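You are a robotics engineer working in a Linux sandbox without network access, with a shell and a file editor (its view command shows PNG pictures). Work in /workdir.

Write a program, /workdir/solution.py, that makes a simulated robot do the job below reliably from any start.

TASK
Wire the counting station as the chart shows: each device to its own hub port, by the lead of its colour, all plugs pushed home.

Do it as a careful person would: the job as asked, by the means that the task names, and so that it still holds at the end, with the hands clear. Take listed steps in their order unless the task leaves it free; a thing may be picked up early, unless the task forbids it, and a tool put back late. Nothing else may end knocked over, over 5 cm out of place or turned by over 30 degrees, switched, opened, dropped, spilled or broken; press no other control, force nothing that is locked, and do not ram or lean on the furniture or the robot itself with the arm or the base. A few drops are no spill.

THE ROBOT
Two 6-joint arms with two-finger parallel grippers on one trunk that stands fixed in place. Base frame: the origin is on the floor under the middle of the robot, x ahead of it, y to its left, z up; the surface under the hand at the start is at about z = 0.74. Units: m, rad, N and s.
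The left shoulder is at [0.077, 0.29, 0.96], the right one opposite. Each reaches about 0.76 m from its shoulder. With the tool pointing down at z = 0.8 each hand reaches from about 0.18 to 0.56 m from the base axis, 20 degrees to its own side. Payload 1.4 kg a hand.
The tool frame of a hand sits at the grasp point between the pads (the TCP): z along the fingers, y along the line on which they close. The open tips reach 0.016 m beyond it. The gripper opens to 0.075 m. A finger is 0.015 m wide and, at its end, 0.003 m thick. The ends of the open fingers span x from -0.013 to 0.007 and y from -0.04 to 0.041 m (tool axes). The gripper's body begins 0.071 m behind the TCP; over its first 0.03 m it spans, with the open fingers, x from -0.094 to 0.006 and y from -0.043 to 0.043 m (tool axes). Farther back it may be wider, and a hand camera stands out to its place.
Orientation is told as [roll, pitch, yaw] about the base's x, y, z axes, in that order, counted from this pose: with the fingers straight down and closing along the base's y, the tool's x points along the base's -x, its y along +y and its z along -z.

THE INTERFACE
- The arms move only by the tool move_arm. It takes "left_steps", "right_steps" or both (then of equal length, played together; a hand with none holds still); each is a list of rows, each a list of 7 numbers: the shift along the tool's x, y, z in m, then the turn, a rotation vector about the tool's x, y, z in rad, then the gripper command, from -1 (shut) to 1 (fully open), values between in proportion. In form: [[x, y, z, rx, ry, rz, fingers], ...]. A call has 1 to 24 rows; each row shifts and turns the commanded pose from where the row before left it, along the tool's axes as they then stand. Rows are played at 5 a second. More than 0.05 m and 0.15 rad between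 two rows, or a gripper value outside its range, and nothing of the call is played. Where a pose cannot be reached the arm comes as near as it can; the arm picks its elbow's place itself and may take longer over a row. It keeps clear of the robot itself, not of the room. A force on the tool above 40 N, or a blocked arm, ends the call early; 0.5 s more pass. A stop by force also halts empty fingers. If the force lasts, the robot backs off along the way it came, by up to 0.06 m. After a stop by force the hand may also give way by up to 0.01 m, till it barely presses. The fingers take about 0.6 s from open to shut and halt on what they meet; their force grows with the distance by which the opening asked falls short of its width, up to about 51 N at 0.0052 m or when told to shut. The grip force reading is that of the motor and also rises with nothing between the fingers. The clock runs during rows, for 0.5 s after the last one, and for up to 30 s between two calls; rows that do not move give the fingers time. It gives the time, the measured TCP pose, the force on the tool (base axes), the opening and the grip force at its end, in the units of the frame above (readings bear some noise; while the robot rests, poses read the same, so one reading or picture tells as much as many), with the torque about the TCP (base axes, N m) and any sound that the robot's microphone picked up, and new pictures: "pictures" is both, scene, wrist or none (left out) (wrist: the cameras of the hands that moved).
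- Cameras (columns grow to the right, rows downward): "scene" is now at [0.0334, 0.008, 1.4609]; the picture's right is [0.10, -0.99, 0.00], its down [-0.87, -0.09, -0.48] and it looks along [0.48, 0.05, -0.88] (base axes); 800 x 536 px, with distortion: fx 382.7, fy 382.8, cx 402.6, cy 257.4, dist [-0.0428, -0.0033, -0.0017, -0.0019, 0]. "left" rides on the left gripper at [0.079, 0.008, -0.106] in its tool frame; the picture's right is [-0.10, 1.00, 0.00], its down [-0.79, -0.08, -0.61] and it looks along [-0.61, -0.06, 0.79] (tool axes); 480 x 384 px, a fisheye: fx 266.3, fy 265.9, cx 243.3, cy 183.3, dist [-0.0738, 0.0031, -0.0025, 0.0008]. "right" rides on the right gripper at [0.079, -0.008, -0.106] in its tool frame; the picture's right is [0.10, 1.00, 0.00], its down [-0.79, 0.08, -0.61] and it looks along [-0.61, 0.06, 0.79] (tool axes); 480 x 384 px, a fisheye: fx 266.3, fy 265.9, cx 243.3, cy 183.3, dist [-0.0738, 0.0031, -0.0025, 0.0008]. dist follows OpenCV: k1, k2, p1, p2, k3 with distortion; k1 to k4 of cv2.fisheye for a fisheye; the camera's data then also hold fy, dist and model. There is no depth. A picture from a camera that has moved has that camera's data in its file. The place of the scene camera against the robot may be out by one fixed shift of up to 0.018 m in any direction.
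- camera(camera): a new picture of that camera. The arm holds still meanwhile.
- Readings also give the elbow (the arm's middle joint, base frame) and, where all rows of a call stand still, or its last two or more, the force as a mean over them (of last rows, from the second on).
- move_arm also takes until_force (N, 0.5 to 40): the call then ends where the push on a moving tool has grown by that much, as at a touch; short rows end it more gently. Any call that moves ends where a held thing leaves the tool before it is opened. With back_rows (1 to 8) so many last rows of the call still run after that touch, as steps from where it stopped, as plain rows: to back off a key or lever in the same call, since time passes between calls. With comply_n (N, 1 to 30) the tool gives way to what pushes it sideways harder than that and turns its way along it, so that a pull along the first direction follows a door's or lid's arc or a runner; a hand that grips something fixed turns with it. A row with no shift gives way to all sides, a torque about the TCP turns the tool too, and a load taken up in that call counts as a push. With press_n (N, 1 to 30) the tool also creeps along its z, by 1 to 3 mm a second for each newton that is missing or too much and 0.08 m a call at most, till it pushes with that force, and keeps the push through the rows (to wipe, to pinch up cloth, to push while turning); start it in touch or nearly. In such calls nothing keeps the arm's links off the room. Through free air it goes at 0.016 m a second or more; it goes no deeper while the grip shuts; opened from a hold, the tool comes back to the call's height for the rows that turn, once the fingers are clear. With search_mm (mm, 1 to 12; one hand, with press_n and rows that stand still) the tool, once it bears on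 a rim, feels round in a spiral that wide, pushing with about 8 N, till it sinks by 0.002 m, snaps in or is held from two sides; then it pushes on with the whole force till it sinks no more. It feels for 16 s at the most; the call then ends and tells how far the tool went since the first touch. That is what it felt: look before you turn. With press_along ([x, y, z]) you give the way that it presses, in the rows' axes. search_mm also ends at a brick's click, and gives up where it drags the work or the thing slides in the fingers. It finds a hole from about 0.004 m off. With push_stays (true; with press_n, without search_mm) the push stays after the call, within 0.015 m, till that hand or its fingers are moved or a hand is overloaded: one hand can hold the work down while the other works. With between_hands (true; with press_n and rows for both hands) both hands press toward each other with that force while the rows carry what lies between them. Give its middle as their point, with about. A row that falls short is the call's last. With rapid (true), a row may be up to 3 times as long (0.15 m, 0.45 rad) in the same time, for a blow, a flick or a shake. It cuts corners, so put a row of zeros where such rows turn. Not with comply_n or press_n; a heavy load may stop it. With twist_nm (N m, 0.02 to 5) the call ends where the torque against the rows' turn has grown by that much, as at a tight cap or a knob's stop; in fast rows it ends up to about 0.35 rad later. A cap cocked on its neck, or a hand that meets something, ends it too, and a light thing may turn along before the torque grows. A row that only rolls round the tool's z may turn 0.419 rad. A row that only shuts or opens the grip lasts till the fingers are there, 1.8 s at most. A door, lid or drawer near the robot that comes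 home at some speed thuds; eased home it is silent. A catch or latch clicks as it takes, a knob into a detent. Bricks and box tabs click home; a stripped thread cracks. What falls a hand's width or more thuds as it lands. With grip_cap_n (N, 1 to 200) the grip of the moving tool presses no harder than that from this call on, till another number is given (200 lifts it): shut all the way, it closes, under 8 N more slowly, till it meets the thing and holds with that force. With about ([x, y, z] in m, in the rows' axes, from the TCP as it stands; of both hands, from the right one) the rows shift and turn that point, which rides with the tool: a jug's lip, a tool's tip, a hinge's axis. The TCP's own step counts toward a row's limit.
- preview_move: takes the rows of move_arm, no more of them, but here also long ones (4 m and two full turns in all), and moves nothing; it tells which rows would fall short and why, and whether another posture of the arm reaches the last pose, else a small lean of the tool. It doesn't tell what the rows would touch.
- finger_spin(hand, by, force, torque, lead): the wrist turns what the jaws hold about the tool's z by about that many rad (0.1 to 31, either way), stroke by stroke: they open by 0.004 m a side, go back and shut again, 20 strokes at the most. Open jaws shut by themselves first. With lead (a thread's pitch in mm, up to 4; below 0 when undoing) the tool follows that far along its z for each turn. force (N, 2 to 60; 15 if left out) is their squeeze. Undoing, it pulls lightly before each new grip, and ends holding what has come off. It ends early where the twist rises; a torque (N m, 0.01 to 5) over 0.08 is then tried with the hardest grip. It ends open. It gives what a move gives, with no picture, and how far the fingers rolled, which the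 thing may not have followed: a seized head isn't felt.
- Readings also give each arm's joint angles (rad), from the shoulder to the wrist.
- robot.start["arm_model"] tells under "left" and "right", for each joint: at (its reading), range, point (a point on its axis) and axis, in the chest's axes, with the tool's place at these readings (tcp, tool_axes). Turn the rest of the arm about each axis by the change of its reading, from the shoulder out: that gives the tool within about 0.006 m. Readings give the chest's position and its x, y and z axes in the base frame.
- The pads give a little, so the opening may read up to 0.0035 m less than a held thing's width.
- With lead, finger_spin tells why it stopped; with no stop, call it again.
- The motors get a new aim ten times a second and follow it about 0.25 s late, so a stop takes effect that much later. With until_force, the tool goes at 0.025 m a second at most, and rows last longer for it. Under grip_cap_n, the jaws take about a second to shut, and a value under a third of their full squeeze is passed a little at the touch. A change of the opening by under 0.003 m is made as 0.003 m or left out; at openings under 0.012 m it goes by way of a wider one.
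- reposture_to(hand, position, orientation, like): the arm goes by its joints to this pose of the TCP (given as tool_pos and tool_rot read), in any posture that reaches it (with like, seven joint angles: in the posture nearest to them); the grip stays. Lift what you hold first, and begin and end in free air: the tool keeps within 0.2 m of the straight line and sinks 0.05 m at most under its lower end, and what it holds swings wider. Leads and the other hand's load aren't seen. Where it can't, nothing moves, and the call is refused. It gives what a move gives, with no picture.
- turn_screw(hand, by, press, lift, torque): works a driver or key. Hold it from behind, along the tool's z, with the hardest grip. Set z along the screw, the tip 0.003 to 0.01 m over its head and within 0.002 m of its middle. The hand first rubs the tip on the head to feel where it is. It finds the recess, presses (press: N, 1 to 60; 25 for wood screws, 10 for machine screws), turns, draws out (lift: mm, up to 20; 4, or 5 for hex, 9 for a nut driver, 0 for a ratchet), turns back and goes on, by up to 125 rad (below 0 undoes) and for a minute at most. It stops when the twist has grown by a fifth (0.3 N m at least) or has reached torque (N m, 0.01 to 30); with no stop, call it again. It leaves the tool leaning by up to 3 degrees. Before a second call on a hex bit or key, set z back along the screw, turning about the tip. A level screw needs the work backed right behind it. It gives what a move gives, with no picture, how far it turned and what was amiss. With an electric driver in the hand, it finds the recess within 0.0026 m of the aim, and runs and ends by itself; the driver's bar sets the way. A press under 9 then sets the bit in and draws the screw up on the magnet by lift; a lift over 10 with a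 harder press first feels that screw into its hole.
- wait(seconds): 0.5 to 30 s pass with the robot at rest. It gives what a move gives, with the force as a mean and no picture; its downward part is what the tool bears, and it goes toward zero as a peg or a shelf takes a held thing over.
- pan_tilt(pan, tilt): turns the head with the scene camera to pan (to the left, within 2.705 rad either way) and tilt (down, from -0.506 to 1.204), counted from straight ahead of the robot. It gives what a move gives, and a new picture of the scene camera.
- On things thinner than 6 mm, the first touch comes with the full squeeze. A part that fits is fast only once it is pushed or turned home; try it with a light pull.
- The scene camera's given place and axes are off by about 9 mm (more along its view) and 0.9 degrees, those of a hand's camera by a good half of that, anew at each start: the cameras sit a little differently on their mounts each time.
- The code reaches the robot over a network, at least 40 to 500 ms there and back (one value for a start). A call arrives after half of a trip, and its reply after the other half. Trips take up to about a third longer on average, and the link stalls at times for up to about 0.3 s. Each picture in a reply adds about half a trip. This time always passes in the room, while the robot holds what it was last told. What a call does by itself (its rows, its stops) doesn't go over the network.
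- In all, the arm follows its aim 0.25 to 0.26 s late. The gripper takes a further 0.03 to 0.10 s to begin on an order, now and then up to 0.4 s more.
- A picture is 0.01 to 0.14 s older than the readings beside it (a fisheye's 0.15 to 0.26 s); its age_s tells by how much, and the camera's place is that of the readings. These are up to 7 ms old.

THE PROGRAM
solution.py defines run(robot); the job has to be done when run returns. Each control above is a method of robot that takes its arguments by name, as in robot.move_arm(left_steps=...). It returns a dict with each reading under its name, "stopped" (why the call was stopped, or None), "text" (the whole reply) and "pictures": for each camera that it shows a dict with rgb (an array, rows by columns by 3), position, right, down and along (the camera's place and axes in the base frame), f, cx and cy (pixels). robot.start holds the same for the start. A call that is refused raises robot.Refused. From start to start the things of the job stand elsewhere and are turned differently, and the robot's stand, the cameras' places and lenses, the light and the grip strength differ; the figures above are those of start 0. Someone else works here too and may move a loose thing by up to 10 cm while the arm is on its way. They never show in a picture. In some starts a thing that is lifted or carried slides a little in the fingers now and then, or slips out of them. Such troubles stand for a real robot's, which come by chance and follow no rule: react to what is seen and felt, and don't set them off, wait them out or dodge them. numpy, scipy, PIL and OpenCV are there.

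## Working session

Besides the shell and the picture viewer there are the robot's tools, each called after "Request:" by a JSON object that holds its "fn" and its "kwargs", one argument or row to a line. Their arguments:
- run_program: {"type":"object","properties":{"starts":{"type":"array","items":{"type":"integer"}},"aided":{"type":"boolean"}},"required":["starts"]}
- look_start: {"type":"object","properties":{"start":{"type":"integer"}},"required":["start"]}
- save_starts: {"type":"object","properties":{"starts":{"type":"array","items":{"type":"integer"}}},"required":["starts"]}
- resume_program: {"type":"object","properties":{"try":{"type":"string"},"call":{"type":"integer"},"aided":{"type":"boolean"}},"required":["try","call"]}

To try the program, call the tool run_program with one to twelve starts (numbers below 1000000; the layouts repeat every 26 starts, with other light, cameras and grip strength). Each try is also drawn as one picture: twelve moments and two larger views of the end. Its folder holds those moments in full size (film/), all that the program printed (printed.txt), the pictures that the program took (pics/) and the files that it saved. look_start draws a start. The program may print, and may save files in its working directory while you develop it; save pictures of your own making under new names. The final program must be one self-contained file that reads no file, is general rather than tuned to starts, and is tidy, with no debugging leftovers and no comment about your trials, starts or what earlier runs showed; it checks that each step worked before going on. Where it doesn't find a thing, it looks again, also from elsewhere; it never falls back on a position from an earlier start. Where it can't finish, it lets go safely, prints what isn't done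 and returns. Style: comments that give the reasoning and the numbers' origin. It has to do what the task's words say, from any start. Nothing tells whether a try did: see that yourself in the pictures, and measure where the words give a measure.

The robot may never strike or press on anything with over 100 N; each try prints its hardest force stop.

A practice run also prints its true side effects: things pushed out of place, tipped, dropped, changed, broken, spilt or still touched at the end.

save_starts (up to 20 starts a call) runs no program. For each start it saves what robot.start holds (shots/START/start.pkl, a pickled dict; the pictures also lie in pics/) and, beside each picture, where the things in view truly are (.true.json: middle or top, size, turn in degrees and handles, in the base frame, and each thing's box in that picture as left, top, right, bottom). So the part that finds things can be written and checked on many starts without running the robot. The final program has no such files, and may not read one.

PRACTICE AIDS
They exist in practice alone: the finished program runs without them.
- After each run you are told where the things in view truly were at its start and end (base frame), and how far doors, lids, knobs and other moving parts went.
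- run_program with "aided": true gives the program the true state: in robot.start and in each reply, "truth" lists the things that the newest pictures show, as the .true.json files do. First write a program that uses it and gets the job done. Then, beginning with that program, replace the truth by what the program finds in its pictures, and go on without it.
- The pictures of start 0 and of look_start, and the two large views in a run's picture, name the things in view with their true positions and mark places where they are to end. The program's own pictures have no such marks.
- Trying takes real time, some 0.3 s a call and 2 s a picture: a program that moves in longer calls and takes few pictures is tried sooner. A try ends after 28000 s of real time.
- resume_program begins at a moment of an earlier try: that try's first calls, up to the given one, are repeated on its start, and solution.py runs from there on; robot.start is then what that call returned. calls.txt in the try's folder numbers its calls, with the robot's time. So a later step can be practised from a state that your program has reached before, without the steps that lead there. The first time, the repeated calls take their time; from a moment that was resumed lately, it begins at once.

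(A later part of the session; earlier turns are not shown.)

```bash
cd /workdir; cat dev/p4_hold.py
```

```text
# ---------------------------------------------------------------------------
# Taking a plug, carrying it and pushing it home
# ---------------------------------------------------------------------------
FINGER_ROOM = 0.013     # opening beyond a plug's width: more than the aim's error, less than a neighbour's gap
PAD_GIVE = 0.001        # by this much the opening reads less than a held plug's width
HELD_AT = -0.019        # the rear third is held, so that the fingers stay off the device when the plug is home
MOST_ROLL = 0.4         # rolled any more, the hand's upper finger would close above a lying plug
ON_EDGE = 0.95          # a plug that is rolled further than this is taken by its broad faces
TRAIL_Z = 0.085         # over the plugs that are home, yet so low that a cable cannot fall on a device
LANE_X = -0.095         # from here back, the hand passes all devices at that height
PUSHES = (12, 19, 25, 30)       # N; plugs need 6 to 24 N by their kind, and get little more than it takes
ROCKING = [(0.04, 0), (0, 0.04), (-0.04, 0), (0, -0.04)]    # pitch and yaw, rad: about the play of a tip in its port
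HOME_GAP = 0.0018       # a plug that is home is flush; one that waits at its catch stands out by 3 mm


def port_frame(port):
    return shift(0, PORTS[port][1], PORT_Z)


def surroundings(view, port, colour):
    """The pixels where a plug at this port has no outline: its label, and the plugs and cables beside it."""
    canvas = np.zeros(view.value.shape, np.float32)
    corners = np.array(list(product([0], (-0.5, 0.5), (-0.5, 0.5)))) * [0, *LABEL_SIZE]
    paint(canvas, view.project(corners + [0, PORTS[port][1], LABEL_Z]))
    return np.max([canvas] + [mask for other, mask in view.masks.items() if other != colour], axis=0)


def widened(mask, pixels=2):
    return cv2.dilate(mask, np.ones((2 * pixels + 1,) * 2))


class Grasp:
    """A way to take a plug by its sides. Only a hand that leans back over the cable can plug it in."""

    def __init__(self, arm, pitch, reverse=False):
        self.arm, self.pitch, self.reverse = arm, pitch, reverse

    def roll(self, plug):
        """Pads are too rough to set a rolled plug straight, so the hand rolls with it."""
        roll = plug.roll - np.copysign(np.pi / 2, plug.roll) * (abs(plug.roll) > ON_EDGE)
        return np.clip(roll, -MOST_ROLL, MOST_ROLL) if abs(roll) > 0.07 else 0

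    def opening(self, plug):
        return min(plug.shape.extent(plug.roll - self.roll(plug)) + FINGER_ROOM, OPEN_WIDTH)

    def tool(self, plug):
        """The tool's pose, with the fingers' ends 1 mm over the level of the plug's underside."""
        axes = (euler(self.roll(plug), tilt(plug.frame), heading(plug.frame))
                @ hand_axes(0, self.pitch, np.pi * self.reverse))
        end = apply(plug.frame, [-0.013 if self.reverse else -0.016 if plug.kind == "pair" else HELD_AT, 0, 0])
        underside = 0 if end[2] < 0.02 else end[2] - plug.shape.height / 2
        end[2] = underside + 0.001 + abs(np.sin(self.roll(plug))) * self.opening(plug) / 2
        return pose(axes, end - axes @ FINGER_END)

    def carried(self, plug, frame):
        """The tool's pose once it has carried the plug to this one."""
        return frame @ inverse(plug.frame) @ self.tool(plug)

    def fits(self, plug, boxes, room=0.005, carried_to=None):
        """Whether the hand has room and reach at the plug, or with the plug once that is carried to a pose."""
        tool = self.tool(plug) if carried_to is None else self.carried(plug, carried_to)
        return (self.arm.clearance(tool, self.opening(plug), boxes) > room
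                and self.arm.reaches(tool, shift(0, 0, 0.05) @ tool))


class Hold:
    """A plug that a hand closes on."""

    def __init__(self, grasp, plug):
        self.arm, self.plug, self.grasp = grasp.arm, plug, grasp
        self.held = None        # the plug's frame in the tool's
        self.aim = np.zeros(3)  # what friction and sag take from a move at the port, added to the next one
        self.model = None       # the arm as it was known just before the port; pecks are all reckoned by that one
        self.run_up = None      # joint turns from there to where a peck starts
        self.port = self.witness = None     # where it is being plugged in, and the other arm, which watches that

    def tool(self, frame):
        return frame @ inverse(self.held)

    def check(self):
        if self.arm.width < 0.004:
            raise Trouble("the plug slipped out")

    # -- taking and laying down ---------------------------------------------
    def take(self):
        """From a hover to fingers shut on a lying plug. Each look corrects what the last move missed."""
        arm = self.arm
        goal = self.grasp.tool(self.plug)
        for _ in range(4):
            arm.opening = self.grasp.opening(self.plug)
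            arm.move(shift(0, 0, 0.014) @ goal, speed=0.1)
            arm.settle(shift(0, 0, 0.014) @ goal, 0.002, 2)
            # Aimed 2 mm too deep, the fingers' ends surely come down on the table.
            view = arm.look(arm.nudge(0, 0, -0.016, 0.04, picture=True))
            self.plug = self.plug.fit_lying(view, 0.0025, widened(arm.finger_mask(view), 1))
            if self.plug.match < 0.35:
                raise Trouble("the plug is not between the fingers")
            goal = self.grasp.tool(self.plug)
            miss = euler(0, 0, -heading(self.plug.frame)) @ (apply(arm.pose, FINGER_END) - apply(goal, FINGER_END))
            askew = euler(0, 0, -heading(self.plug.frame)) @ rotvec(arm.pose[:3, :3] @ goal[:3, :3].T)
            if abs(miss[0]) < 0.003 and abs(miss[1]) < 0.0045 and miss[2] < 0.0035 and abs(askew[0]) < 0.1:
                return self.close()
            arm.nudge(0, 0, 0.035, 0.08)
        raise Trouble("the fingers do not come down beside the plug")

    def take_in_port(self):
        """The same for a plug that sticks in its port."""
        goal = self.grasp.tool(self.plug)
        self.arm.move(shift(0, 0, 0.014) @ goal, speed=0.1)
        self.arm.settle(shift(0, 0, 0.014) @ goal, 0.002, 2)
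        self.arm.nudge(0, 0, -0.014, 0.04)
        self.arm.settle(goal, 0.001, 3)
        self.close()

    def close(self):
        """Closing pads centre the plug and turn its length along them."""
        arm, held = self.arm, inverse(self.arm.pose) @ self.plug.frame
        arm.squeeze = LIGHT_GRIP
        arm.grip(0, rest=6)
        self.check()
        if self.plug.kind != "pair":    # squeezed hard, two plugs would ride up on each other
            if arm.width > np.hypot(self.plug.shape.width, self.plug.shape.height) + 0.001:
                raise Trouble("the fingers hold more than the plug")
            arm.squeeze = FIRM_GRIP
            arm.grip(0, rest=2)
        along = unit(held[:3, 0] * [1, 0, 1])
        across = [0, np.sign(held[1, 1]), 0] if self.flush else unit(np.cross(held[:3, 2], along))
        middle = self.plug.shape.middle
        self.held = pose(np.c_[along, across, np.cross(along, across)], apply(held, middle) * [1, 0, 1]) @ shift(*-middle)

    @property
    def flush(self):
        """Whether the opening is the plug's width. Held by its corners, or with a cable, it is wider."""
        return -0.0012 < self.arm.width + PAD_GIVE - self.plug.shape.width < 0.0009

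    def carry(self, goal, height, lane=True, run_in=(0, 0, 0)):
        """Take the tool up to a height, across (if asked, first back from the devices) and down to this pose."""
        arm = self.arm
        arm.local = np.eye(4)
        up = arm.highest(arm.pose, height)
        out = shift(min(0, LANE_X - up[0, 3]), 0, 0) @ up
        over = arm.highest(shift(*-np.array(run_in)) @ goal, height)
        arm.move(up, *[out][:lane and arm.reaches(out, margin=0.04)],
                 over if arm.reaches(over, margin=0.04) else arm.highest(goal, height), speed=0.12)
        self.check()
        arm.move(goal, speed=0.1)
        self.check()

    def lay(self):
        """Down until a finger's end is on the table, and let go."""
        arm = self.arm
        arm.touch_down()
        if self.plug.kind != "pair" or arm.width < 0.022:
            return self.let_go()
        pair = self.plug.squeezed(arm.pose @ self.held)
        arm.grip(arm.width + FINGER_ROOM, rest=2)
        view = arm.look(arm.nudge(0, 0, 0.035, 0.08, picture=True))
        seen = pair.fit_lying(view, 0.003, arm.finger_mask(view))
        self.part(seen if seen.match > 0.6 and seen.tidy else pair)

    def let_go(self):
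        self.arm.grip(min(self.arm.width + FINGER_ROOM, OPEN_WIDTH), rest=2, may_stop=True)
        self.arm.nudge(0, 0, 0.035, 0.06)

    def part(self, pair):
        """Friction keeps two laid plugs together. Shut fingers go down between their cables and open a gap."""
        arm = self.arm
        between = np.mean([apply(plug.frame, [-BODY - CONE - 0.004, 0, 0]) for plug in pair.plugs], axis=0)
        above = shift(*([*between[:2], 0.014] - apply(arm.pose, FINGER_END))) @ arm.pose
        arm.opening, arm.squeeze = 0, FIRM_GRIP
        arm.move(shift(0, 0, 0.015) @ above, above, speed=0.06, rest=1)
        arm.settle(above, 0.0015, 3)
        arm.touch_down()
        # Pushed at the back only, the plugs would just turn their noses together; so on between the bodies.
        arm.grip(0.013, rest=2)
        arm.nudge(*0.026 * pair.frame[:2, 0], 0.004, 0.04)      # rising a little, or the fingers would dig in
        self.let_go()

    # -- plugging in --------------------------------------------------------
    def measure(self, reply):
        """Where the plug is now. The own camera places the hand; the other sees from the side how the plug has slid.

        Returns where the hand alone has brought the tip, without that slide.
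        """
        def covered(view):
            return np.maximum(self.plug.silhouette(view, 5), widened(self.arm.finger_mask(view)))

        self.check()
        self.plug.frame = self.arm.pose @ self.held
        self.arm.look(reply, lambda view: self.plug.silhouette(view, 5), learn=self.tip[0] < -0.002)
        self.plug.frame = self.arm.pose @ self.held
        brought = self.tip
        view = self.witness.look(hidden=covered)
        hidden = widened(np.maximum(self.arm.finger_mask(view), surroundings(view, self.port, self.plug.colour)), 1)
        # At the port the plug's front merges with the label, so how far it sticks out can only be seen before that.
        clear = brought[0] < -0.002
        along, across, tipped = (0.002, 0.002, 0.08) if clear else (0.0003, 0.001, 0.04)

        def trial(x, z, angle):
            pads = self.plug.frame @ shift(HELD_AT, 0, 0) @ pose(turn([0, angle, 0]), [x, 0, z])
            return (self.plug.moved(pads @ shift(-HELD_AT, 0, 0))
                    .fit(view, [along, 0.0001, across, 0.002, tipped, 0.002], (3, 2, 2), pads, hidden))

        plug = trial(0, 0, 0)
        # In deep shadow there is little outline to fit; the plug then counts as held more or less as before.
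        trust = np.clip((plug.match - 0.45) / 0.35, 0, 1)
        if plug.match < 0.7:
            slides = product((0, -0.005, 0.005) if brought[0] < -0.01 else (0,), (0, -0.004, 0.004), (0, -0.25, 0.25))
            slid = max((trial(*slide) for slide in slides), key=lambda other: other.support)
            if slid.match > 0.6 and slid.support > 1.1 * plug.support + 2:
                plug, trust = slid, 1
        plug.frame = self.plug.frame @ twist_pose(trust * pose_twist(inverse(self.plug.frame) @ plug.frame))
        self.plug, self.held = plug, inverse(self.arm.pose) @ plug.frame
        return brought

    @property
    def tip(self):
        """The end of the plug's tip, counted from the middle of the port's mouth."""
        return apply(inverse(port_frame(self.port)) @ self.plug.frame, [self.plug.shape.tip, 0, 0])

    def joints(self, x, y=0.0, z=0.0, force=0.0, lean=(0, 0)):
        """The joint commands that bring the tip to this place, along the port or leaning from it, and push."""
        tip = shift(self.plug.shape.tip, 0, 0)
        goal = port_frame(self.port) @ pose(euler(0, *lean), self.aim + [x, y, z]) @ inverse(tip)
        joints = self.model.joints_for(self.tool(goal))
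        return joints + self.model.wind_up(joints, (self.held @ tip)[:3, 3], [force, 0, 0])

    def go(self, way, speeds, picture=True):
        arm = self.arm
        rows = arm.rows_to([arm.chain(joints)[0] for joints in way], speeds)
        return arm.play(rows + [np.zeros(6)], picture, may_stop=True)

    def peck(self, y, z):
        """Draw back, come in slowly and press with some 9 N, which takes a tip that is in the mouth a little way in."""
        near = self.joints(-0.003, y, z)
        miss = self.measure(self.go([self.joints(-0.01, y, z), near + self.run_up, near + self.run_up, near,
                                     self.joints(0.004, y, z, 1), self.joints(0.004, y, z, 6)],
                                    [0.09, 0.06, 0.06, 0.025, 0.015, 0.05]))[1:] - [y, z]
        # A tip that misses the mouth skids some 2 mm further off as it is pressed, so only a part is made up for.
        self.aim[1:] -= np.sign(miss) * np.clip(np.abs(miss) - 0.0024, 0.4 * np.abs(miss), 0.003)

    @property
    def snapped(self):
        return "snap" in " ".join(self.arm.sounds)

    def push(self):
        """Push ever harder until the plug snaps in, which is what tells that it is home. False on the rim, or if it binds."""
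        for force in PUSHES:
            if self.snapped:
                break
            depth = self.tip[0]
            # Rocking frees a tip that binds, and the joints too, whose friction would keep back some 5 N of the push.
            way = [self.joints(depth + 0.002, force=force, lean=lean) for lean in [(0, 0), *ROCKING * (force > 20), (0, 0)]]
            reply = self.go(way + [self.joints(depth, force=3)], 0.07)
            if not self.snapped:
                self.measure(reply)
                if self.tip[0] < 0.0022 or np.linalg.norm(self.tip[1:]) > 0.0025:
                    break
        return self.snapped

    def insert(self, port, witness, boxes):
        """Find the port by pecks, each aimed by pictures of the last, and push the plug home."""
        arm, self.port, self.witness = self.arm, port, witness
        arm.sounds.clear()
        self.measure(None)
        if arm.clearance(self.tool(port_frame(port)), arm.width, boxes) < -0.003:
            raise Trouble("the plug has tipped in the fingers")
        # If every joint comes in from the same side each time, its friction leaves the same error each time.
        self.model = arm
        near = self.joints(-0.003)
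        turns = self.joints(-0.018) - near
        self.run_up = np.copysign(np.maximum(np.abs(turns), FRICTION_SPAN), turns)
        if self.tip[0] < -0.002:
            self.measure(self.go([near + self.run_up] * 2 + [near], [0.06, 0.06, 0.025]))
        tip = apply(self.held, [self.plug.shape.tip, 0, 0])
        self.model, self.aim[1:] = copy(arm), (apply(arm.base @ arm.command, tip) - apply(arm.base @ arm.read, tip))[1:]
        # The mouth catches a tip within about 1 mm. Each miss makes the port less likely to be just there.
        spots = np.array(list(product(np.arange(-6, 7), repeat=2))) * 0.0005
        odds = (1 + ((spots / 0.001) ** 2).sum(1)) ** -2
        faults = 0
        for count in range(16):
            # A tip that seems to be on the rim is pushed now and then too, since its depth may be misread.
            entered = self.tip[0] > (0.0008 if count % 4 < 3 else -0.002) and np.linalg.norm(self.tip[1:]) < 0.0025
            if (self.snapped or entered) and self.push():
                # Slack first: joints that are still wound up would jerk the opening fingers into the device.
                self.go([self.joints(self.plug.shape.tip)], 0.05, picture=False)
                return self.let_go()
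            if count:
                odds *= 1 - 0.7 * np.exp(-((spots - self.tip[1:]) ** 2).sum(1) / 0.001 ** 2)
                faults += abs(self.tip[0]) > 0.004
            if faults == 3:
                raise Trouble("the plug binds, or something is in its way")
            self.peck(*spots[odds.argmax()])
        raise Trouble("the tip does not find the port")
```

```bash
cd /workdir; sed -n 1,250p dev/p5_job.py
```

```text
# ---------------------------------------------------------------------------
# The job
# ---------------------------------------------------------------------------
TABLE_AREA = (-0.26, 0.14, -0.62, 0.62)     # where leads are looked for: all that lies before the chart
NARROW = 0.011          # a finger does not get between two plugs that lie closer than this
ROUNDS = 3
FLATTEST = -0.78        # with a hand pitched back this far, its camera is 1 cm over the table
MOST_BEND = 0.9         # a plug that is laid down further round from its cable's pull flips when it is let go
TIP_OVER = 0.8          # a plug on edge falls over from 0.5 to 0.7 rad on, by its kind
SPRING_BACK = 0.7       # else it turns back by about this share of that angle
CALIBRATION_POSES = [   # x, y, z, pitch, yaw for the left hand: they show labels and move every joint
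    (-0.13, 0.14, 0.13, -0.5, -0.2), (-0.13, 0.22, 0.07, -0.55, -0.9), (-0.07, 0.05, 0.05, -0.65, 0),
    (-0.12, 0, 0.06, -0.4, 0.8), (-0.11, 0.06, 0.11, -0.1, 0)]
SPARE_POSES = [(-0.15, y, 0.1, -0.2, 0) for y in (0.1, 0.2, 0.02, 0.3, 0.15, 0.25)]


class Lead:
    def __init__(self, colour, ports):
        self.colour = colour
        self.hub, self.device = sorted(ports, key=lambda port: PORTS[port][0] != "hub")
        self.ports = [self.hub, self.device]
        self.side = np.sign(PORTS[self.device][1])
        # Every cable is 0.10 to 0.13 m longer than the way between its ports.
        self.length = abs(PORTS[self.hub][1] - PORTS[self.device][1]) + 0.12
        self.long = self.length > 0.3
        self.cells = np.zeros((0, 2))   # where the head camera last saw its colour on the table
        self.loose = []                 # and its plugs there
        self.staged = False             # whether it lies as well as a carry by both plugs can make it
        self.tipping = 1                # the way that a plug on edge is tipped over next
        self.wrong = []                 # readings of plugs that the fingers or a closer look disproved


class Job:
    def __init__(self, robot):
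        self.robot = robot
        self.arms = [Arm(robot, "left"), Arm(robot, "right")]
        self.station, self.view, self.hold, self.leads = None, None, None, []
        self.plugged = {}       # the plugs that are in their ports, home or not, as last seen
        self.home = set()       # the ports whose plug was pushed home and has been flush at every look since

    # -- looking ------------------------------------------------------------
    def prepare(self):
        """Find the station, and learn each arm's errors from its labels."""
        for arm in self.arms:
            arm.opening = OPEN_WIDTH
            arm.park()
        for head in (None, (0, 1.0), (0.3, 1.0), (-0.3, 1.0), (0, 0.75)):
            reply = self.robot.pan_tilt(pan=head[0], tilt=head[1]) if head else self.robot.camera(camera="scene")
            self.view = View(reply["pictures"]["scene"])
            self.station = find_station(self.view)
            if self.station:
                break
        else:
            raise Trouble("the station is not in sight")
        self.leads = [Lead(colour, [port for port, own in enumerate(self.station.colours) if own == colour])
                      for colour in COLOURS]
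        for arm in self.arms:
            arm.station, arm.base = self.station, inverse(self.station.frame)
            for count, (x, y, z, pitch, yaw) in enumerate(CALIBRATION_POSES + SPARE_POSES):
                if count >= len(CALIBRATION_POSES) and arm.fingertip_pixels() is not None:
                    break
                arm.local = np.eye(4)
                goal = pose(hand_axes(0, pitch, yaw * arm.sign), [x, y * arm.sign, z])
                arm.note_fingertips(arm.look(arm.move(goal, picture=True)))
            arm.park()

    def survey(self):
        """A head picture with both arms out of the way."""
        if any("pop" in sound for arm in self.arms for sound in arm.sounds):    # a plug has come out somewhere
            self.inspect_all()
        self.clear_hands()
        view = View(self.robot.camera(camera="scene")["pictures"]["scene"])
        view.pose, self.view = self.view.pose, view
        free = 1 - device_mask(view)
        for lead in self.leads:
            # A cable is two pixels wide here and pales by the blur; specks of grain are shorter than it.
            _, parts, sizes, _ = cv2.connectedComponentsWithStats((view.tints[lead.colour] * free > 0.7).astype(np.uint8))
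            pixels = np.argwhere((parts > 0) & (sizes[parts, cv2.CC_STAT_AREA] > 12))[:, ::-1]
            cells = view.on_level(pixels, 0.004)[:, :2] if len(pixels) else np.zeros((0, 2))
            lead.cells = cells[np.all((cells > TABLE_AREA[::2]) & (cells < TABLE_AREA[1::2]), axis=1)]

    def look_down(self, x, y):
        """A picture from a hand that points down. It is finer than the head's and also shows what is beside the devices."""
        arm = self.engage(self.arms_for(y)[0])
        arm.opening = OPEN_WIDTH
        poses = [pose(hand_axes(0, pitch, 0), [x + 0.1 * pitch, y, SAFE_Z]) for pitch in (0, -0.1, -0.2, -0.35)]
        view = arm.look(arm.travel(next((goal for goal in poses if arm.reaches(goal, margin=0.04)), poses[-1]), picture=True))
        return view, arm.finger_mask(view)

    def seated(self, view, hidden, port):
        """The plug that this picture shows in the port, or None."""
        colour = self.station.colours[port]
        hidden = widened(np.maximum(hidden, surroundings(view, port, colour)), 1)
        plug = max((Plug(colour, PORTS[port][2], shift(-gap, 0, 0) @ port_frame(port))
                    .fit(view, [0.003, 0.0003, 0.0002, 0.02, 0.01, 0.02], (3, 2, 2), hidden=hidden)
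                    for gap in (0, 0.003, 0.006, 0.009)), key=lambda plug: plug.match + 10 * plug.frame[0, 3])
        return plug if plug.match > 0.45 else None

    def inspect(self, *ports):
        """See from above which of these neighbouring ports hold a plug, and whether it is still flush."""
        middle, seen, flush = np.mean([PORTS[port][1] for port in ports]), {}, set()
        for x, y in ((-0.04, 0), (-0.05, 0.06), (-0.05, -0.06)):
            view, hidden = self.look_down(x, middle + y)
            for port in set(ports) - flush:
                plug = self.seated(view, hidden, port)
                if plug:
                    seen[port] = plug
                    # A round plug has next to no shoulder, so its outline tells its depth less well.
                    if -plug.frame[0, 3] < HOME_GAP * (2 if plug.shape.round else 1):
                        flush.add(port)
            if flush >= self.home & set(ports):
                break
        self.home -= set(ports) - flush
        self.plugged = {**{port: plug for port, plug in self.plugged.items() if port not in ports}, **seen}

    def inspect_all(self):
        self.let_go()
        for arm in self.arms:
            arm.sounds.clear()
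        for port in range(0, len(PORTS), 2):
            self.inspect(port, port + 1)

    def loose_plugs(self, lead, view, hidden=0, area=TABLE_AREA):
        """The lead's plugs that lie in an area of this picture, by their ports."""
        hidden = np.maximum(hidden, device_mask(view))
        for plug in self.plugged.values():
            hidden = np.maximum(hidden, plug.silhouette(view, 2))
        ports = [port for port in lead.ports if port not in self.plugged]
        kinds = [PORTS[port][2] for port in ports]
        readings = [plug for plug in search(view, lead.colour, kinds, hidden, area)
                    if not any(plug.kind == other.kind and np.linalg.norm(plug.middle - other.middle) < 0.012
                               for other in lead.wrong)]
        return dict(zip(ports, share_out(readings, kinds).values()))

    def seek(self, lead, y):
        return self.loose_plugs(lead, *self.look_down(-0.07, y), (*TABLE_AREA[:2], y - 0.16, y + 0.16))

    def find(self, lead, *ports):
        """The plugs for these ports, from the head picture or else from closer by."""
        plugs = self.loose_plugs(lead, self.view)
        near = np.median(lead.cells[:, 1]) if len(lead.cells) else PORTS[ports[0]][1]
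        for y in sorted((0.45, 0.27, 0.09, -0.09, -0.27, -0.45), key=lambda y: abs(y - near)):
            if not all(plugs[port] for port in ports):
                plugs = self.seek(lead, y)
        if not all(plugs[port] for port in ports):
            lead.wrong.clear()
            for port in ports:      # it may stick in its port
                self.inspect(port)
            raise Trouble("a plug is not in sight")
        lead.loose = [plug for plug in plugs.values() if plug]
        return [plugs[port] for port in ports]

    def other(self, arm):
        return self.arms[arm is self.arms[0]]

    def engage(self, arm):
        self.other(arm).park()
        return arm

    # -- planning -----------------------------------------------------------
    def boxes(self, but=None):
        """What the hand has to keep clear of: the devices and the plugs in them."""
        plugs = [(-BODY - CONE, 0, PORTS[port][1] - 0.009, PORTS[port][1] + 0.009, 0, PORT_Z + 0.006, 0)
                 for port in self.plugged if port != but]
        return np.array([*DEVICES, *plugs])

    def arms_for(self, *ys):
        return self.arms if sum(ys) > 0 else self.arms[::-1]

    def grasps(self, plug, y=0.0):
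        """All ways to take a plug or a pair; first those with room to spare, of the hand that is nearer to it and to this y."""
        grasps = [Grasp(arm, pitch, reverse) for pitch in (-0.3, -0.6, 0, FLATTEST) for reverse in (False, True)
                  for arm in self.arms_for(plug.middle[1], y)]
        return sorted((grasp for grasp in grasps if grasp.fits(plug, self.boxes(), 0.001)),
                      key=lambda grasp: not grasp.fits(plug, self.boxes()))

    def plugging_grasps(self, plug, port):
        """The grasps with which this plug could be pushed home."""
        grasps = [Grasp(arm, pitch) for arm in self.arms_for(plug.middle[1], PORTS[port][1])
                  for pitch in (-0.7, -0.75, -0.6, -0.5, FLATTEST)]
        return [grasp for grasp in grasps if abs(plug.roll) < MOST_ROLL + 0.05
                and grasp.fits(plug, self.boxes(port), 0.002, port_frame(port))]

    def direct_grasp(self, plug, port):
        """One of those with which it can also be taken, or None."""
        grasps = self.plugging_grasps(plug, port)
        return next((grasp for room in (0.005, 0.001) for grasp in grasps if grasp.fits(plug, self.boxes(port), room)), None)

    def clutter(self, lead, plug):
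        """All that lies on the table but for this plug and its cable."""
        return cKDTree(np.concatenate(
            [other.cells for other in self.leads if other is not lead] + [[[1.0, 0]]]
            + [mate.footprint / 1000 for mate in lead.loose if mate.kind != plug.kind]))

    def within_length(self, lead, place):
        """Whether the cable reaches this place without tugging at a plug that is in its port."""
        return all(np.hypot(place[0] + BODY + CONE, place[1] - PORTS[port][1]) < lead.length - 0.05
                   for port in lead.ports if port in self.plugged)

    def spots(self, lead, plug):
        """Places to lay a plug down at, the best first, each with the heading that the plug will come to rest in."""
        taken = self.clutter(lead, plug)
        behind, boxes, spots = apply(plug.frame, [-0.13, 0, 0]), self.boxes(), []
        for x, y in product((-0.07, -0.09, -0.11, -0.13), np.arange(-0.45, 0.46, 0.015)):
            drawn = np.array([x, y]) - behind[:2]
            pull = np.arctan2(drawn[1], drawn[0])
            for bend in np.linspace(-MOST_BEND, MOST_BEND, 9):
                spot = lying(plug.colour, plug.kind, (x, y), pull + bend)
                cover = apply(spot.frame, np.outer(np.arange(0.01, -0.06, -0.015), [1, 0, 0]))
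                if not self.within_length(lead, cover[-1]):
                    continue
                gaps = np.minimum(taken.query(cover[:, :2])[0], box_gaps(cover, boxes))
                rest = wrap(pull + (1 - SPRING_BACK) * bend)
                cost = (np.maximum(0, 0.03 - gaps).sum() + 0.3 * np.linalg.norm(spot.middle - plug.middle)
                        + max(0, 0.11 - np.linalg.norm(drawn))      # a cable can be drawn but not pushed
                        + 0.03 * abs(rest) + 0.02 * bend ** 2)
                spots.append((cost, len(spots), spot, rest, wrap(pull - heading(plug.frame)) + bend))
        return [entry[2:] for entry in sorted(spots)[:500]]

    def detour(self, lead, plug, port):
        """A grasp, and the tool's pose at a free spot from which the plug can then be taken for plugging in."""
        boxes, spots = self.boxes(), self.spots(lead, plug)
        later = self.plugging_grasps(lying(plug.colour, plug.kind, plug.middle, 0), port)
        # The hand rolls a plug level, or one on edge past its tipping point: the other way if that did not last.
        rolls = [0] if abs(plug.roll) < ON_EDGE else [plug.roll + TIP_OVER * lead.tipping * way for way in (1, -1)]
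        grasps = [(grasp, hand_angles(grasp.tool(plug))[2]) for grasp in self.grasps(plug)]
        # Best with room for a swing of 17 degrees either way; at the least, a step in the right direction.
        for roll, swings in product(rolls, ((-0.3, 0.3), (0,), ())) if grasps else ():
            for spot, rest, turned in spots:
                spot = lying(plug.colour, plug.kind, spot.middle, heading(spot.frame), roll)
                # The hand has to go round the way that the cable does, or it winds the cable up.
                grasp = next((grasp for grasp, yaw in grasps if abs(yaw + turned) < np.pi
                              and grasp.fits(plug, boxes, carried_to=spot.frame)), None)
                laid = (lying(plug.colour, plug.kind, spot.middle, rest + swing) for swing in swings)
                if grasp and all(any(next_grasp.fits(way, boxes) for next_grasp in later) for way in laid):
                    return grasp, grasp.carried(plug, spot.frame)
        raise Trouble("no grasp reaches the plug")

    # -- acting -------------------------------------------------------------
    def fetch(self, lead, port, plug):
        """Take a loose plug. Returns the spot to lay it at, or None if it can go straight into its port."""
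        for _ in range(4):
            grasp, spot = self.direct_grasp(plug, port), None
            if not grasp:
                grasp, spot = self.detour(lead, plug, port)
            arm = self.engage(grasp.arm)
            arm.opening = grasp.opening(plug)
            seen = plug.found_again(arm.look(arm.travel(shift(0, 0, 0.05) @ grasp.tool(plug), picture=True)))
```

```bash
cd /workdir; sed -n 250,480p dev/p5_job.py; cat dev/harness.py tmp/ed.py tmp/res.sh
```

```text
            seen = plug.found_again(arm.look(arm.travel(shift(0, 0, 0.05) @ grasp.tool(plug), picture=True)))
            if seen.match < 0.55:
                seen = self.seek(lead, np.clip(plug.middle[1], -0.45, 0.45))[port]
                if not seen:
                    lead.wrong.append(plug)
                    raise Trouble("the plug is not where it was seen")
                plug = seen
                continue
            planned, plug = plug, seen
            if (grasp.fits(plug, self.boxes(), 0.001) and abs(np.sin(plug.roll - planned.roll)) < MOST_ROLL
                    and np.linalg.norm(plug.middle - planned.middle) < 0.02):
                break
        else:
            raise Trouble("the looks at the plug do not agree")
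        self.hold = hold = Hold(grasp, plug)
        hold.take()
        hold.check()
        if spot is None and not hold.flush:
            if abs(arm.width + PAD_GIVE - SHAPES[PORTS[sum(lead.ports) - port][2]].width) < 0.0008:
                lead.wrong.append(plug)     # it is the lead's other plug
            raise Trouble(f"the fingers hold {1000 * arm.width:.1f} mm, which is not the plug's width")
        lead.wrong.clear()
        if abs(plug.roll) > ON_EDGE:
            lead.tipping *= -1
        return spot

    def way_to(self, goal):
        """The height for carrying one plug, and whether by the lane. Low is best: lifted, it twists its lead over."""
        low, high = sorted((goal[1, 3], self.hold.arm.pose[1, 3]))
        crossing = any(low - 0.02 < PORTS[port][1] < high + 0.02 for port in self.plugged)
        return (TRAIL_Z, True) if crossing else (PORT_Z + 0.014, False)

    def lay_at(self, spot):
        self.hold.carry(shift(0, 0, 0.015) @ spot, *self.way_to(spot))
        self.hold.lay()
        self.hold = None

    def watch(self, arm, port):
        """Bring this hand to where its camera sees the port from the side, over the cables and clear of the other hand."""
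        arm.opening = 0.02
        for gap, pitch, yaw in product((0.135, 0.16), (-0.75, -0.5), (1.2, 1.0, 0.8)):
            axes = hand_axes(0, pitch, -yaw * arm.sign)
            end = np.array([-0.025 - gap / np.tan(yaw), PORTS[port][1] + gap * arm.sign, 0.08])
            goal = pose(axes, end - axes @ FINGER_END)
            if arm.reaches(goal) and arm.clearance(goal, arm.opening, self.boxes()) > 0.01:
                try:
                    arm.travel(goal, 0.11, rest=1)
                    return arm
                except Trouble:     # the robot keeps its arms further apart than that
                    continue
        raise Trouble("the other hand cannot watch the port")

    def plug_in(self, port):
        """Push the held plug home, and see that it stays when the hand is off."""
        witness = self.watch(self.other(self.hold.arm), port)
        self.hold.insert(port, witness, self.boxes())
        self.plugged[port], self.hold = self.hold.plug, None
        self.home.add(port)
        witness.park()
        self.inspect(port)

    def connect(self, lead, port):
        """One step towards having this plug home: turn it the right way, plug it in, or push it the last bit."""
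        if port in self.plugged:
            plug = self.plugged.pop(port)
            grasp = self.direct_grasp(plug, port)
            if not grasp:
                raise Trouble("no grasp reaches the plug in its port")
            self.engage(grasp.arm).opening = grasp.opening(plug)
            grasp.arm.look(grasp.arm.travel(shift(0, 0, 0.05) @ grasp.tool(plug), picture=True))
            self.hold = Hold(grasp, plug)
            self.hold.take_in_port()
            return self.plug_in(port)
        plug, = self.find(lead, port)
        pair = Pair(lead.loose) if len(lead.loose) == 2 else None
        if pair and pair.tidy and pair.gap < NARROW:
            return self.separate(pair)
        spot = self.fetch(lead, port, plug)
        if spot is not None:
            return self.lay_at(spot)
        goal = self.hold.tool(shift(-0.018 - self.hold.plug.shape.tip, 0, 0) @ port_frame(port))
        self.hold.carry(goal, *self.way_to(goal))
        self.plug_in(port)

    def bay(self, lead):
        """The y at which a lead is laid out: its first plug then goes straight in, and leaves room at the second."""
        return PORTS[lead.device][1] + 0.034 if lead.long else PORTS[lead.hub][1] - 0.034

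    def crowding(self, lead, frame):
        """How much of other leads lies where this one would, with its plugs at that frame."""
        x, y, _ = apply(inverse(frame), np.concatenate(
            [np.pad(other.cells, ((0, 0), (0, 1))) for other in self.leads if other is not lead])).T
        return np.count_nonzero((np.abs(y) < 0.048) & (x < 0.03) & (x > (-0.07 if lead.long else -0.15)))

    def berth(self, lead, pair, yaw):
        """The frame to lay a pair at: its bay if that is free, else a free place outside the other short lead's."""
        def frame(y):
            return pose(euler(0, 0, yaw), [-0.05 - 0.045 * abs(np.sin(yaw)), y, 0.005]) @ shift(BODY / 2, 0, 0)

        bays = [self.bay(other) for other in self.leads if other is not lead and not other.long]
        places = [y for y in self.bay(lead) + np.arange(-0.4, 0.401, 0.01)
                  if abs(y) < 0.4 and all(abs(y - bay) > 0.1 for bay in bays) and (y * lead.side > 0 or not lead.long)]
        return frame(min(places, key=lambda y: abs(y - self.bay(lead)) + 0.02 * self.crowding(lead, frame(y))))

    def hover(self, grasp, pair):
        """Bring the hand over a pair, and look at it from there."""
        arm = self.engage(grasp.arm)
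        arm.opening = grasp.opening(pair)
        pair = pair.found_again(arm.look(arm.travel(shift(0, 0, 0.05) @ grasp.tool(pair), picture=True)))
        if pair.match < 0.55 or not pair.tidy or not grasp.fits(pair, self.boxes(), 0.001):
            raise Trouble("the lead is not where it was seen")
        self.hold = Hold(grasp, pair)
        return pair

    def separate(self, pair):
        grasps = self.grasps(pair)
        if not grasps:
            raise Trouble("no grasp reaches the lead")
        pair = self.hover(grasps[0], pair)
        self.hold.part(pair)
        self.hold = None

    def lay_out(self, lead):
        """Carry a whole lead by both plugs to its bay, facing the devices as nearly as a hand can turn it."""
        pair, boxes = Pair(self.find(lead, *lead.ports)), self.boxes()
        if not pair.tidy:
            lead.staged = True
            return
        grasps = self.grasps(pair, self.bay(lead))
        # A long lead lies aslant, with its loop to the outside: the table is not deep enough for it.
        berths = [self.berth(lead, pair, yaw) for yaw in -lead.side * np.arange(0.5 * lead.long, 1.9, 0.1)]
        # From beside a device it may have to be drawn into the open first.
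        for berth in berths + [shift(-0.05, 0, 0) @ pair.frame] * int(pair.middle[0] > -0.06):
            grasp = next((grasp for grasp in grasps if grasp.fits(pair, boxes, carried_to=berth)), None)
            if grasp:
                break
        else:
            raise Trouble("no grasp reaches the lead")
        twist = pose_twist(inverse(berth) @ pair.frame)
        if np.linalg.norm(twist[:2]) < 0.025 and abs(twist[5]) < 0.45:
            lead.staged = True
            return
        goal = grasp.carried(pair, berth)
        self.hover(grasp, pair)
        self.hold.take()
        # The loop hangs clear of the table on the way, and is then drawn out behind the plugs.
        height, run_in = (0.2, 0.07) if lead.long and abs(twist[5]) > 1.2 else (0.1, 0.04)
        self.hold.carry(shift(0, 0, 0.012) @ goal, height, run_in=run_in * berth[:3, 0])
        self.hold.lay()
        self.hold = None

    def let_go(self):
        """After trouble: set down what a hand holds, well back from the devices."""
        hold, self.hold = self.hold, None
        if not hold:
            return
        arm = hold.arm
        if arm.opening == 0 and arm.width > 0.004 and apply(arm.pose, FINGER_END)[2] > 0.012:
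            arm.nudge(min(0, -0.09 - arm.pose[0, 3]), 0, 0, 0.05)
            hold.lay()
        else:
            hold.let_go()

    def clear_hands(self):
        self.let_go()
        for arm in self.arms:
            arm.park()

    def attempt(self, step, *arguments):
        """Whether a step went through. A picture that shows too little can also make a fit fail."""
        try:
            step(*arguments)
            return True
        except (Trouble, self.robot.Refused, ValueError, cv2.error) as trouble:
            print("Setback:", trouble)
            return False

    def afresh(self, step, *arguments):
        """Attempt a step with empty hands, on a new head picture."""
        return self.attempt(self.survey) and self.attempt(step, *arguments)

    def stage(self, lead):
        """A wrist turns too little for a long lead to get there in one carry."""
        lead.staged = any(port in self.plugged for port in lead.ports)
        for _ in range(4):
            if not lead.staged:
                self.afresh(self.lay_out, lead)

    def wire(self, lead):
        """The plug that lies before its port goes in first; the other's long way then leaves no end loose."""
        for port in lead.ports[::-1] if lead.long else lead.ports:
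            for _ in range(7):
                if port not in self.home:
                    self.afresh(self.connect, lead, port)

    def work(self):
        if not any(self.attempt(self.prepare) for _ in range(2)):
            return
        self.attempt(self.survey)
        # The short leads lie on each other's side, so the first may have to wait beside its bay for the second.
        first, second = sorted((lead for lead in self.leads if not lead.long),
                               key=lambda lead: self.crowding(lead, shift(-0.036, self.bay(lead), 0)))
        for _ in range(ROUNDS):
            for lead in (first, second, first):
                self.stage(lead)
            for lead in sorted(self.leads, key=lambda lead: lead.long):
                if lead.long:
                    self.stage(lead)
                self.wire(lead)
            self.attempt(self.inspect_all)
            if len(self.home) == len(PORTS):
                break

    def report(self):
        colours = self.station.colours if self.station else ["unseen"] * len(PORTS)
        missing = [f"the {colour} lead at the {name}" for port, ((name, _, _), colour) in enumerate(zip(PORTS, colours))
                   if port not in self.home]
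        print("Not plugged home: " + ", ".join(missing) + "." if missing else "All eight plugs are home.")


def run(robot):
    job = Job(robot)
    try:
        job.work()
    finally:
        any(job.attempt(job.clear_hands) for _ in range(2))
        job.report()
import resource,sys,pickle,time,traceback,os
sys.path.insert(0,'/workdir/dev')
import sol
from sol import *
np.set_printoptions(linewidth=200,suppress=True)
sys.stdout=open('log.txt','w',buffering=1) if '/runs/' in os.getcwd() else sys.stdout
REC=[];G=dict(verb=1,calls=0,t=0,job=None,img=0,truth=None)
def show(P): return '%s %s'%((P[:3,3]*1000).round(1),np.degrees(hand_angles(P)).round(1))
def showp(P): return '%s %s'%((P[:3,3]*1000).round(1),np.degrees(Rotation.from_matrix(P[:3,:3]).as_euler('xyz')).round(1))
def desc(p): return 'None' if p is None else '%s %s%s(%4.0f,%4.0f,%4.0f) s%.0f f%.2f m%.2f'%(p.colour,p.kind,'^%.0f'%np.degrees(p.roll) if abs(p.roll)>0.07 else '',*(p.middle[:2]*1000),np.degrees(heading(p.frame)),p.score,p.fill,p.match)
def say(*a): print('%4d %5.0f'%(G['calls'],G['t']),*a,flush=True)
class Spy:
    def __init__(s,r): s.r=r;s.start=r.start;s.Refused=r.Refused
    def __getattr__(s,k):
        f=getattr(s.r,k)
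        def g(**kw):
            if G['calls']>G.get('limit',640): raise SystemExit
            r=f(**kw);G['calls']+=1;G['t']=r.get('t',G['t'])
            if r.get('stopped') or r.get('heard') or 'out of reach' in r['text']: say('   !',k,r.get('stopped'),r.get('heard'),[l for l in r['text'].split('\n') if 'reach' in l or ': ' not in l])
            if 'truth' in r and r['truth']: G['truth']=r['truth']
            return r
        return g
def wrapm(cls,name,after=None,before=None):
    f=getattr(cls,name)
    def g(self,*a,**k):
        if before: before(self,*a,**k)
        r=f(self,*a,**k)
        if after: after(self,r,*a,**k)
        return r
    setattr(cls,name,g)
def overlay(view,plugs,name,centre=None,Z=4,W=130,H=110,pts=None):
    u=view.project(plugs[0].middle if centre is None else centre)
    x0,y0=int(u[0]-W/2),int(u[1]-H/2)
    im=cv2.getRectSubPix(view.lens['rgb'],(W,H),(float(np.clip(x0+(W-1)/2,0,479)),float(np.clip(y0+(H-1)/2,0,383))))
    im=cv2.resize(im[:,:,::-1],None,fx=Z,fy=Z,interpolation=cv2.INTER_CUBIC)
    f=lambda px:((px-[x0,y0]+0.5)*Z-0.5)
    for p in plugs:
        for q in f(p.outline(view)[1]): cv2.circle(im,tuple(np.round(q).astype(int)),1,(255,255,255),-1)
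        m=view.project(apply(p.frame,p.shape.metal));cv2.polylines(im,[np.round(f(m[hull(m)])).astype(np.int32)],True,(255,0,255),1)
    if pts is not None:
        for q in f(view.project(pts)): cv2.circle(im,tuple(np.round(q).astype(int)),2,(0,255,255),-1)
    im=np.ascontiguousarray(im[::-1,::-1]) if view.lens['model']=='fisheye' else im
    cv2.putText(im,'%d c%d %s'%(G['img'],G['calls'],name),(5,18),0,0.6,(0,255,255),2)
    cv2.imwrite('ov_%03d_%03d.jpg'%(G['calls'],G['img']),im);G['img']+=1
def topview(view,name):
    y,x=np.meshgrid(np.arange(0.58,-0.6,-0.0015),np.arange(0.14,-0.27,-0.0015))
    u=view.project(np.stack([x,y,0*x+0.004],-1)).astype(np.float32)
    im=cv2.remap(view.lens['rgb'],u[...,0],u[...,1],cv2.INTER_CUBIC)[:,:,::-1].copy()
    cv2.putText(im,name,(5,18),0,0.6,(0,255,255),2)
    return im
def a_look(arm,v,*a,**k):
    G['view']=v
    REC.append(dict(kind='look',call=G['calls'],side=arm.side,lens={k:x for k,x in v.lens.items() if k!='rgb'},pose=v.pose.copy(),tool=arm.pose,mount=arm.mount,marks=v.marks,joints=arm.joints,read=arm.read,command=arm.command))
wrapm(Arm,'look',a_look)
def a_play(arm,r,*a,**k):
    G['F']=arm.base[:3,:3]@r[arm.side+'_force']
    if G['verb']>1: say('     ',arm.side[0],show(arm.pose),'lag',((arm.read[:3,3]-arm.command[:3,3])*1000).round(1),'F',G['F'].round(1),'w',arm.width)
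wrapm(Arm,'play',a_play)
def checkpoint(job):
    r=job.robot;job.robot=None
    for a in job.arms: a.robot=None
    pickle.dump((job,G['calls']),open('cp_%03d.pkl'%G['calls'],'wb'))
    job.robot=r
    for a in job.arms: a.robot=r
def slim(v):
    v.rgb=v.value=v.tints=v.masks=None
def a_survey(job,r):
    say('SURVEY home',sorted(job.home))
    cv2.imwrite('top_%03d.jpg'%G['calls'],topview(job.view,'call %d'%G['calls']))
    keep=job.view;import copy;job.view=copy.copy(keep);slim(job.view)
    for a in job.arms: slim(a.eye)
    checkpoint(job);job.view=keep
wrapm(Job,'survey',a_survey)
wrapm(Job,'loose_plugs',lambda j,r,l,v,*a:(say('  sees',v.lens['model'][:4],*map(desc,r.values())),[overlay(v,[p for p in r.values() if p],'hover',Z=2,W=260,H=220) for _ in [0] if v.lens['model']=='fisheye' and any(r.values())]))
wrapm(Pair,'found_again',lambda p,r,v,*a:say('  pair',desc(r),'w %.1f gap %.1f'%(r.shape.width*1000,r.gap*1000),r.tidy))
wrapm(Hold,'part',None,lambda h,p:(say('  part',*map(desc,p.plugs),'gap %.1f'%(p.gap*1000)),overlay(G['view'],p.plugs,'part')))
wrapm(Plug,'found_again',lambda p,r,v,*a:(say('  hover',desc(r),'tilt %.0f'%np.degrees(tilt(r.frame)),'off',((r.middle-p.middle)*1000).round(1),'marks',v.marks),overlay(v,[r],'hover')))
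wrapm(Hold,'carry',None,lambda h,g,*a,**k:say('  carry',h.arm.side,h.plug.kind,show(g),a))
wrapm(Job,'detour',lambda j,r,*a,**k:say('  detour',r[0].arm.side,'pitch',r[0].pitch,'rev',r[0].reverse,'->',show(r[1])))
_att=Job.attempt
def att(self,step,*a):
    def inner(*a):
        try: step(*a)
        except Trouble: raise
        except Exception:
            traceback.print_exc(file=sys.stdout);raise
    return _att(self,inner,*a)
Job.attempt=att
def whole(robot):
    init=Job.__init__
    def grab(self,r): init(self,r);G['job']=self
    Job.__init__=grab
    try: sol.run(Spy(robot))
    finally: finish()
wrapm(Hold,'take',lambda h,r:(say('  took',h.arm.side,'pitch',h.grasp.pitch,desc(h.plug),'w %.1f'%(h.arm.width*1000),'held',showp(h.held),'end in plug',(apply(inverse(h.held),FINGER_END)*1000).round(1)),overlay(G['view'],getattr(h.plug,'plugs',[h.plug]),'take')))
def a_measure(h,r,*a):
    v=G['view'];e=apply(inverse(port_frame(h.port))@h.plug.frame,[h.plug.shape.tip,0,0])
    say('    tip',h.plug.kind,(e*1000).round(1),'rpy',np.degrees(Rotation.from_matrix(h.plug.frame[:3,:3]).as_euler('xyz')).round(1),'m%.2f'%h.plug.match,'end',(apply(inverse(h.held),FINGER_END)*1000).round(1)[::2],'p%.1f'%np.degrees(Rotation.from_matrix(h.held[:3,:3]).as_euler('xyz'))[1],'F',G['F'].round(0),'marks',v.marks)
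    REC[-1].update(plug=(h.plug.colour,h.plug.kind,h.plug.frame.copy()),holder=h.arm.pose,port=h.port,width=h.arm.width)
    overlay(v,[h.plug],'tip',pts=apply(port_frame(h.port),[[0,0,0]]),Z=6,W=86,H=73)
wrapm(Hold,'measure',a_measure)
def a_insp(j,p,v,hid,port):
    say('  inspect',port,'none' if p is None else 'x %.1f m%.2f'%(p.frame[0,3]*1000,p.match),'marks',v.marks)
    overlay(v,[p or Plug(j.station.colours[port],PORTS[port][2],port_frame(port))],'inspect',Z=6,W=86,H=73)
wrapm(Job,'seated',a_insp)
wrapm(Hold,'joints',None,lambda h,*a,**k:k.get('force',0)>8 and k.get('lean')==(0,0) and G.get('lastpush')!=G['calls'] and not G.update(lastpush=G['calls']) and say('    push',h.plug.kind,k['force']))
def a_prep(job,r):
    for a in job.arms: say('cal',a.side,len(a.sightings),a.fingertip_pixels() is not None,np.degrees(a.errors[:6]).round(1))
    say('station',showp(job.station.frame))
wrapm(Job,'prepare',a_prep)
def start(robot,cp=None):
    spy=Spy(robot)
    if cp:
        job,G['calls']=pickle.load(open(cp,'rb'));job.robot=spy;job.__dict__.setdefault('home',set(job.plugged))
        for a in job.arms: a.robot=spy;a.__dict__.setdefault('squeeze',14)
    else:
        job=Job(spy);job.prepare()
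    G['job']=job
    return job
def finish():
    pickle.dump(REC,open('rec.pkl','wb'))
    say('END home',sorted(G['job'].home) if G['job'] else None,'cpu %.0f'%time.process_time(),'MB',resource.getrusage(0).ru_maxrss//1000)
def sub(f,a,b,n=1):
    f='/workdir/dev/'+f;s=open(f).read(); assert s.count(a)==n,(f,a,s.count(a)); open(f,'w').write(s.replace(a,b))
def between(f,a,b,new):
    f='/workdir/dev/'+f;s=open(f).read(); i=s.index(a); j=s.index(b,i+1) if b else len(s); open(f,'w').write(s[:i]+new+s[j:])
A,P,H,J,B='p2_arm.py','p3_plug.py','p4_hold.py','p5_job.py','p1_base.py'
#!/bin/bash
# res.sh RUN CALL "code"
cat > /workdir/solution.py <<EOF
import sys; sys.path.insert(0,'/workdir/dev')
from harness import *
def run(robot):
    try:
        job=start(robot,'/workdir/runs/$1/cp_$(printf %03d $2).pkl');L={l.colour:l for l in job.leads}
        $3
    finally: finish()
EOF
```

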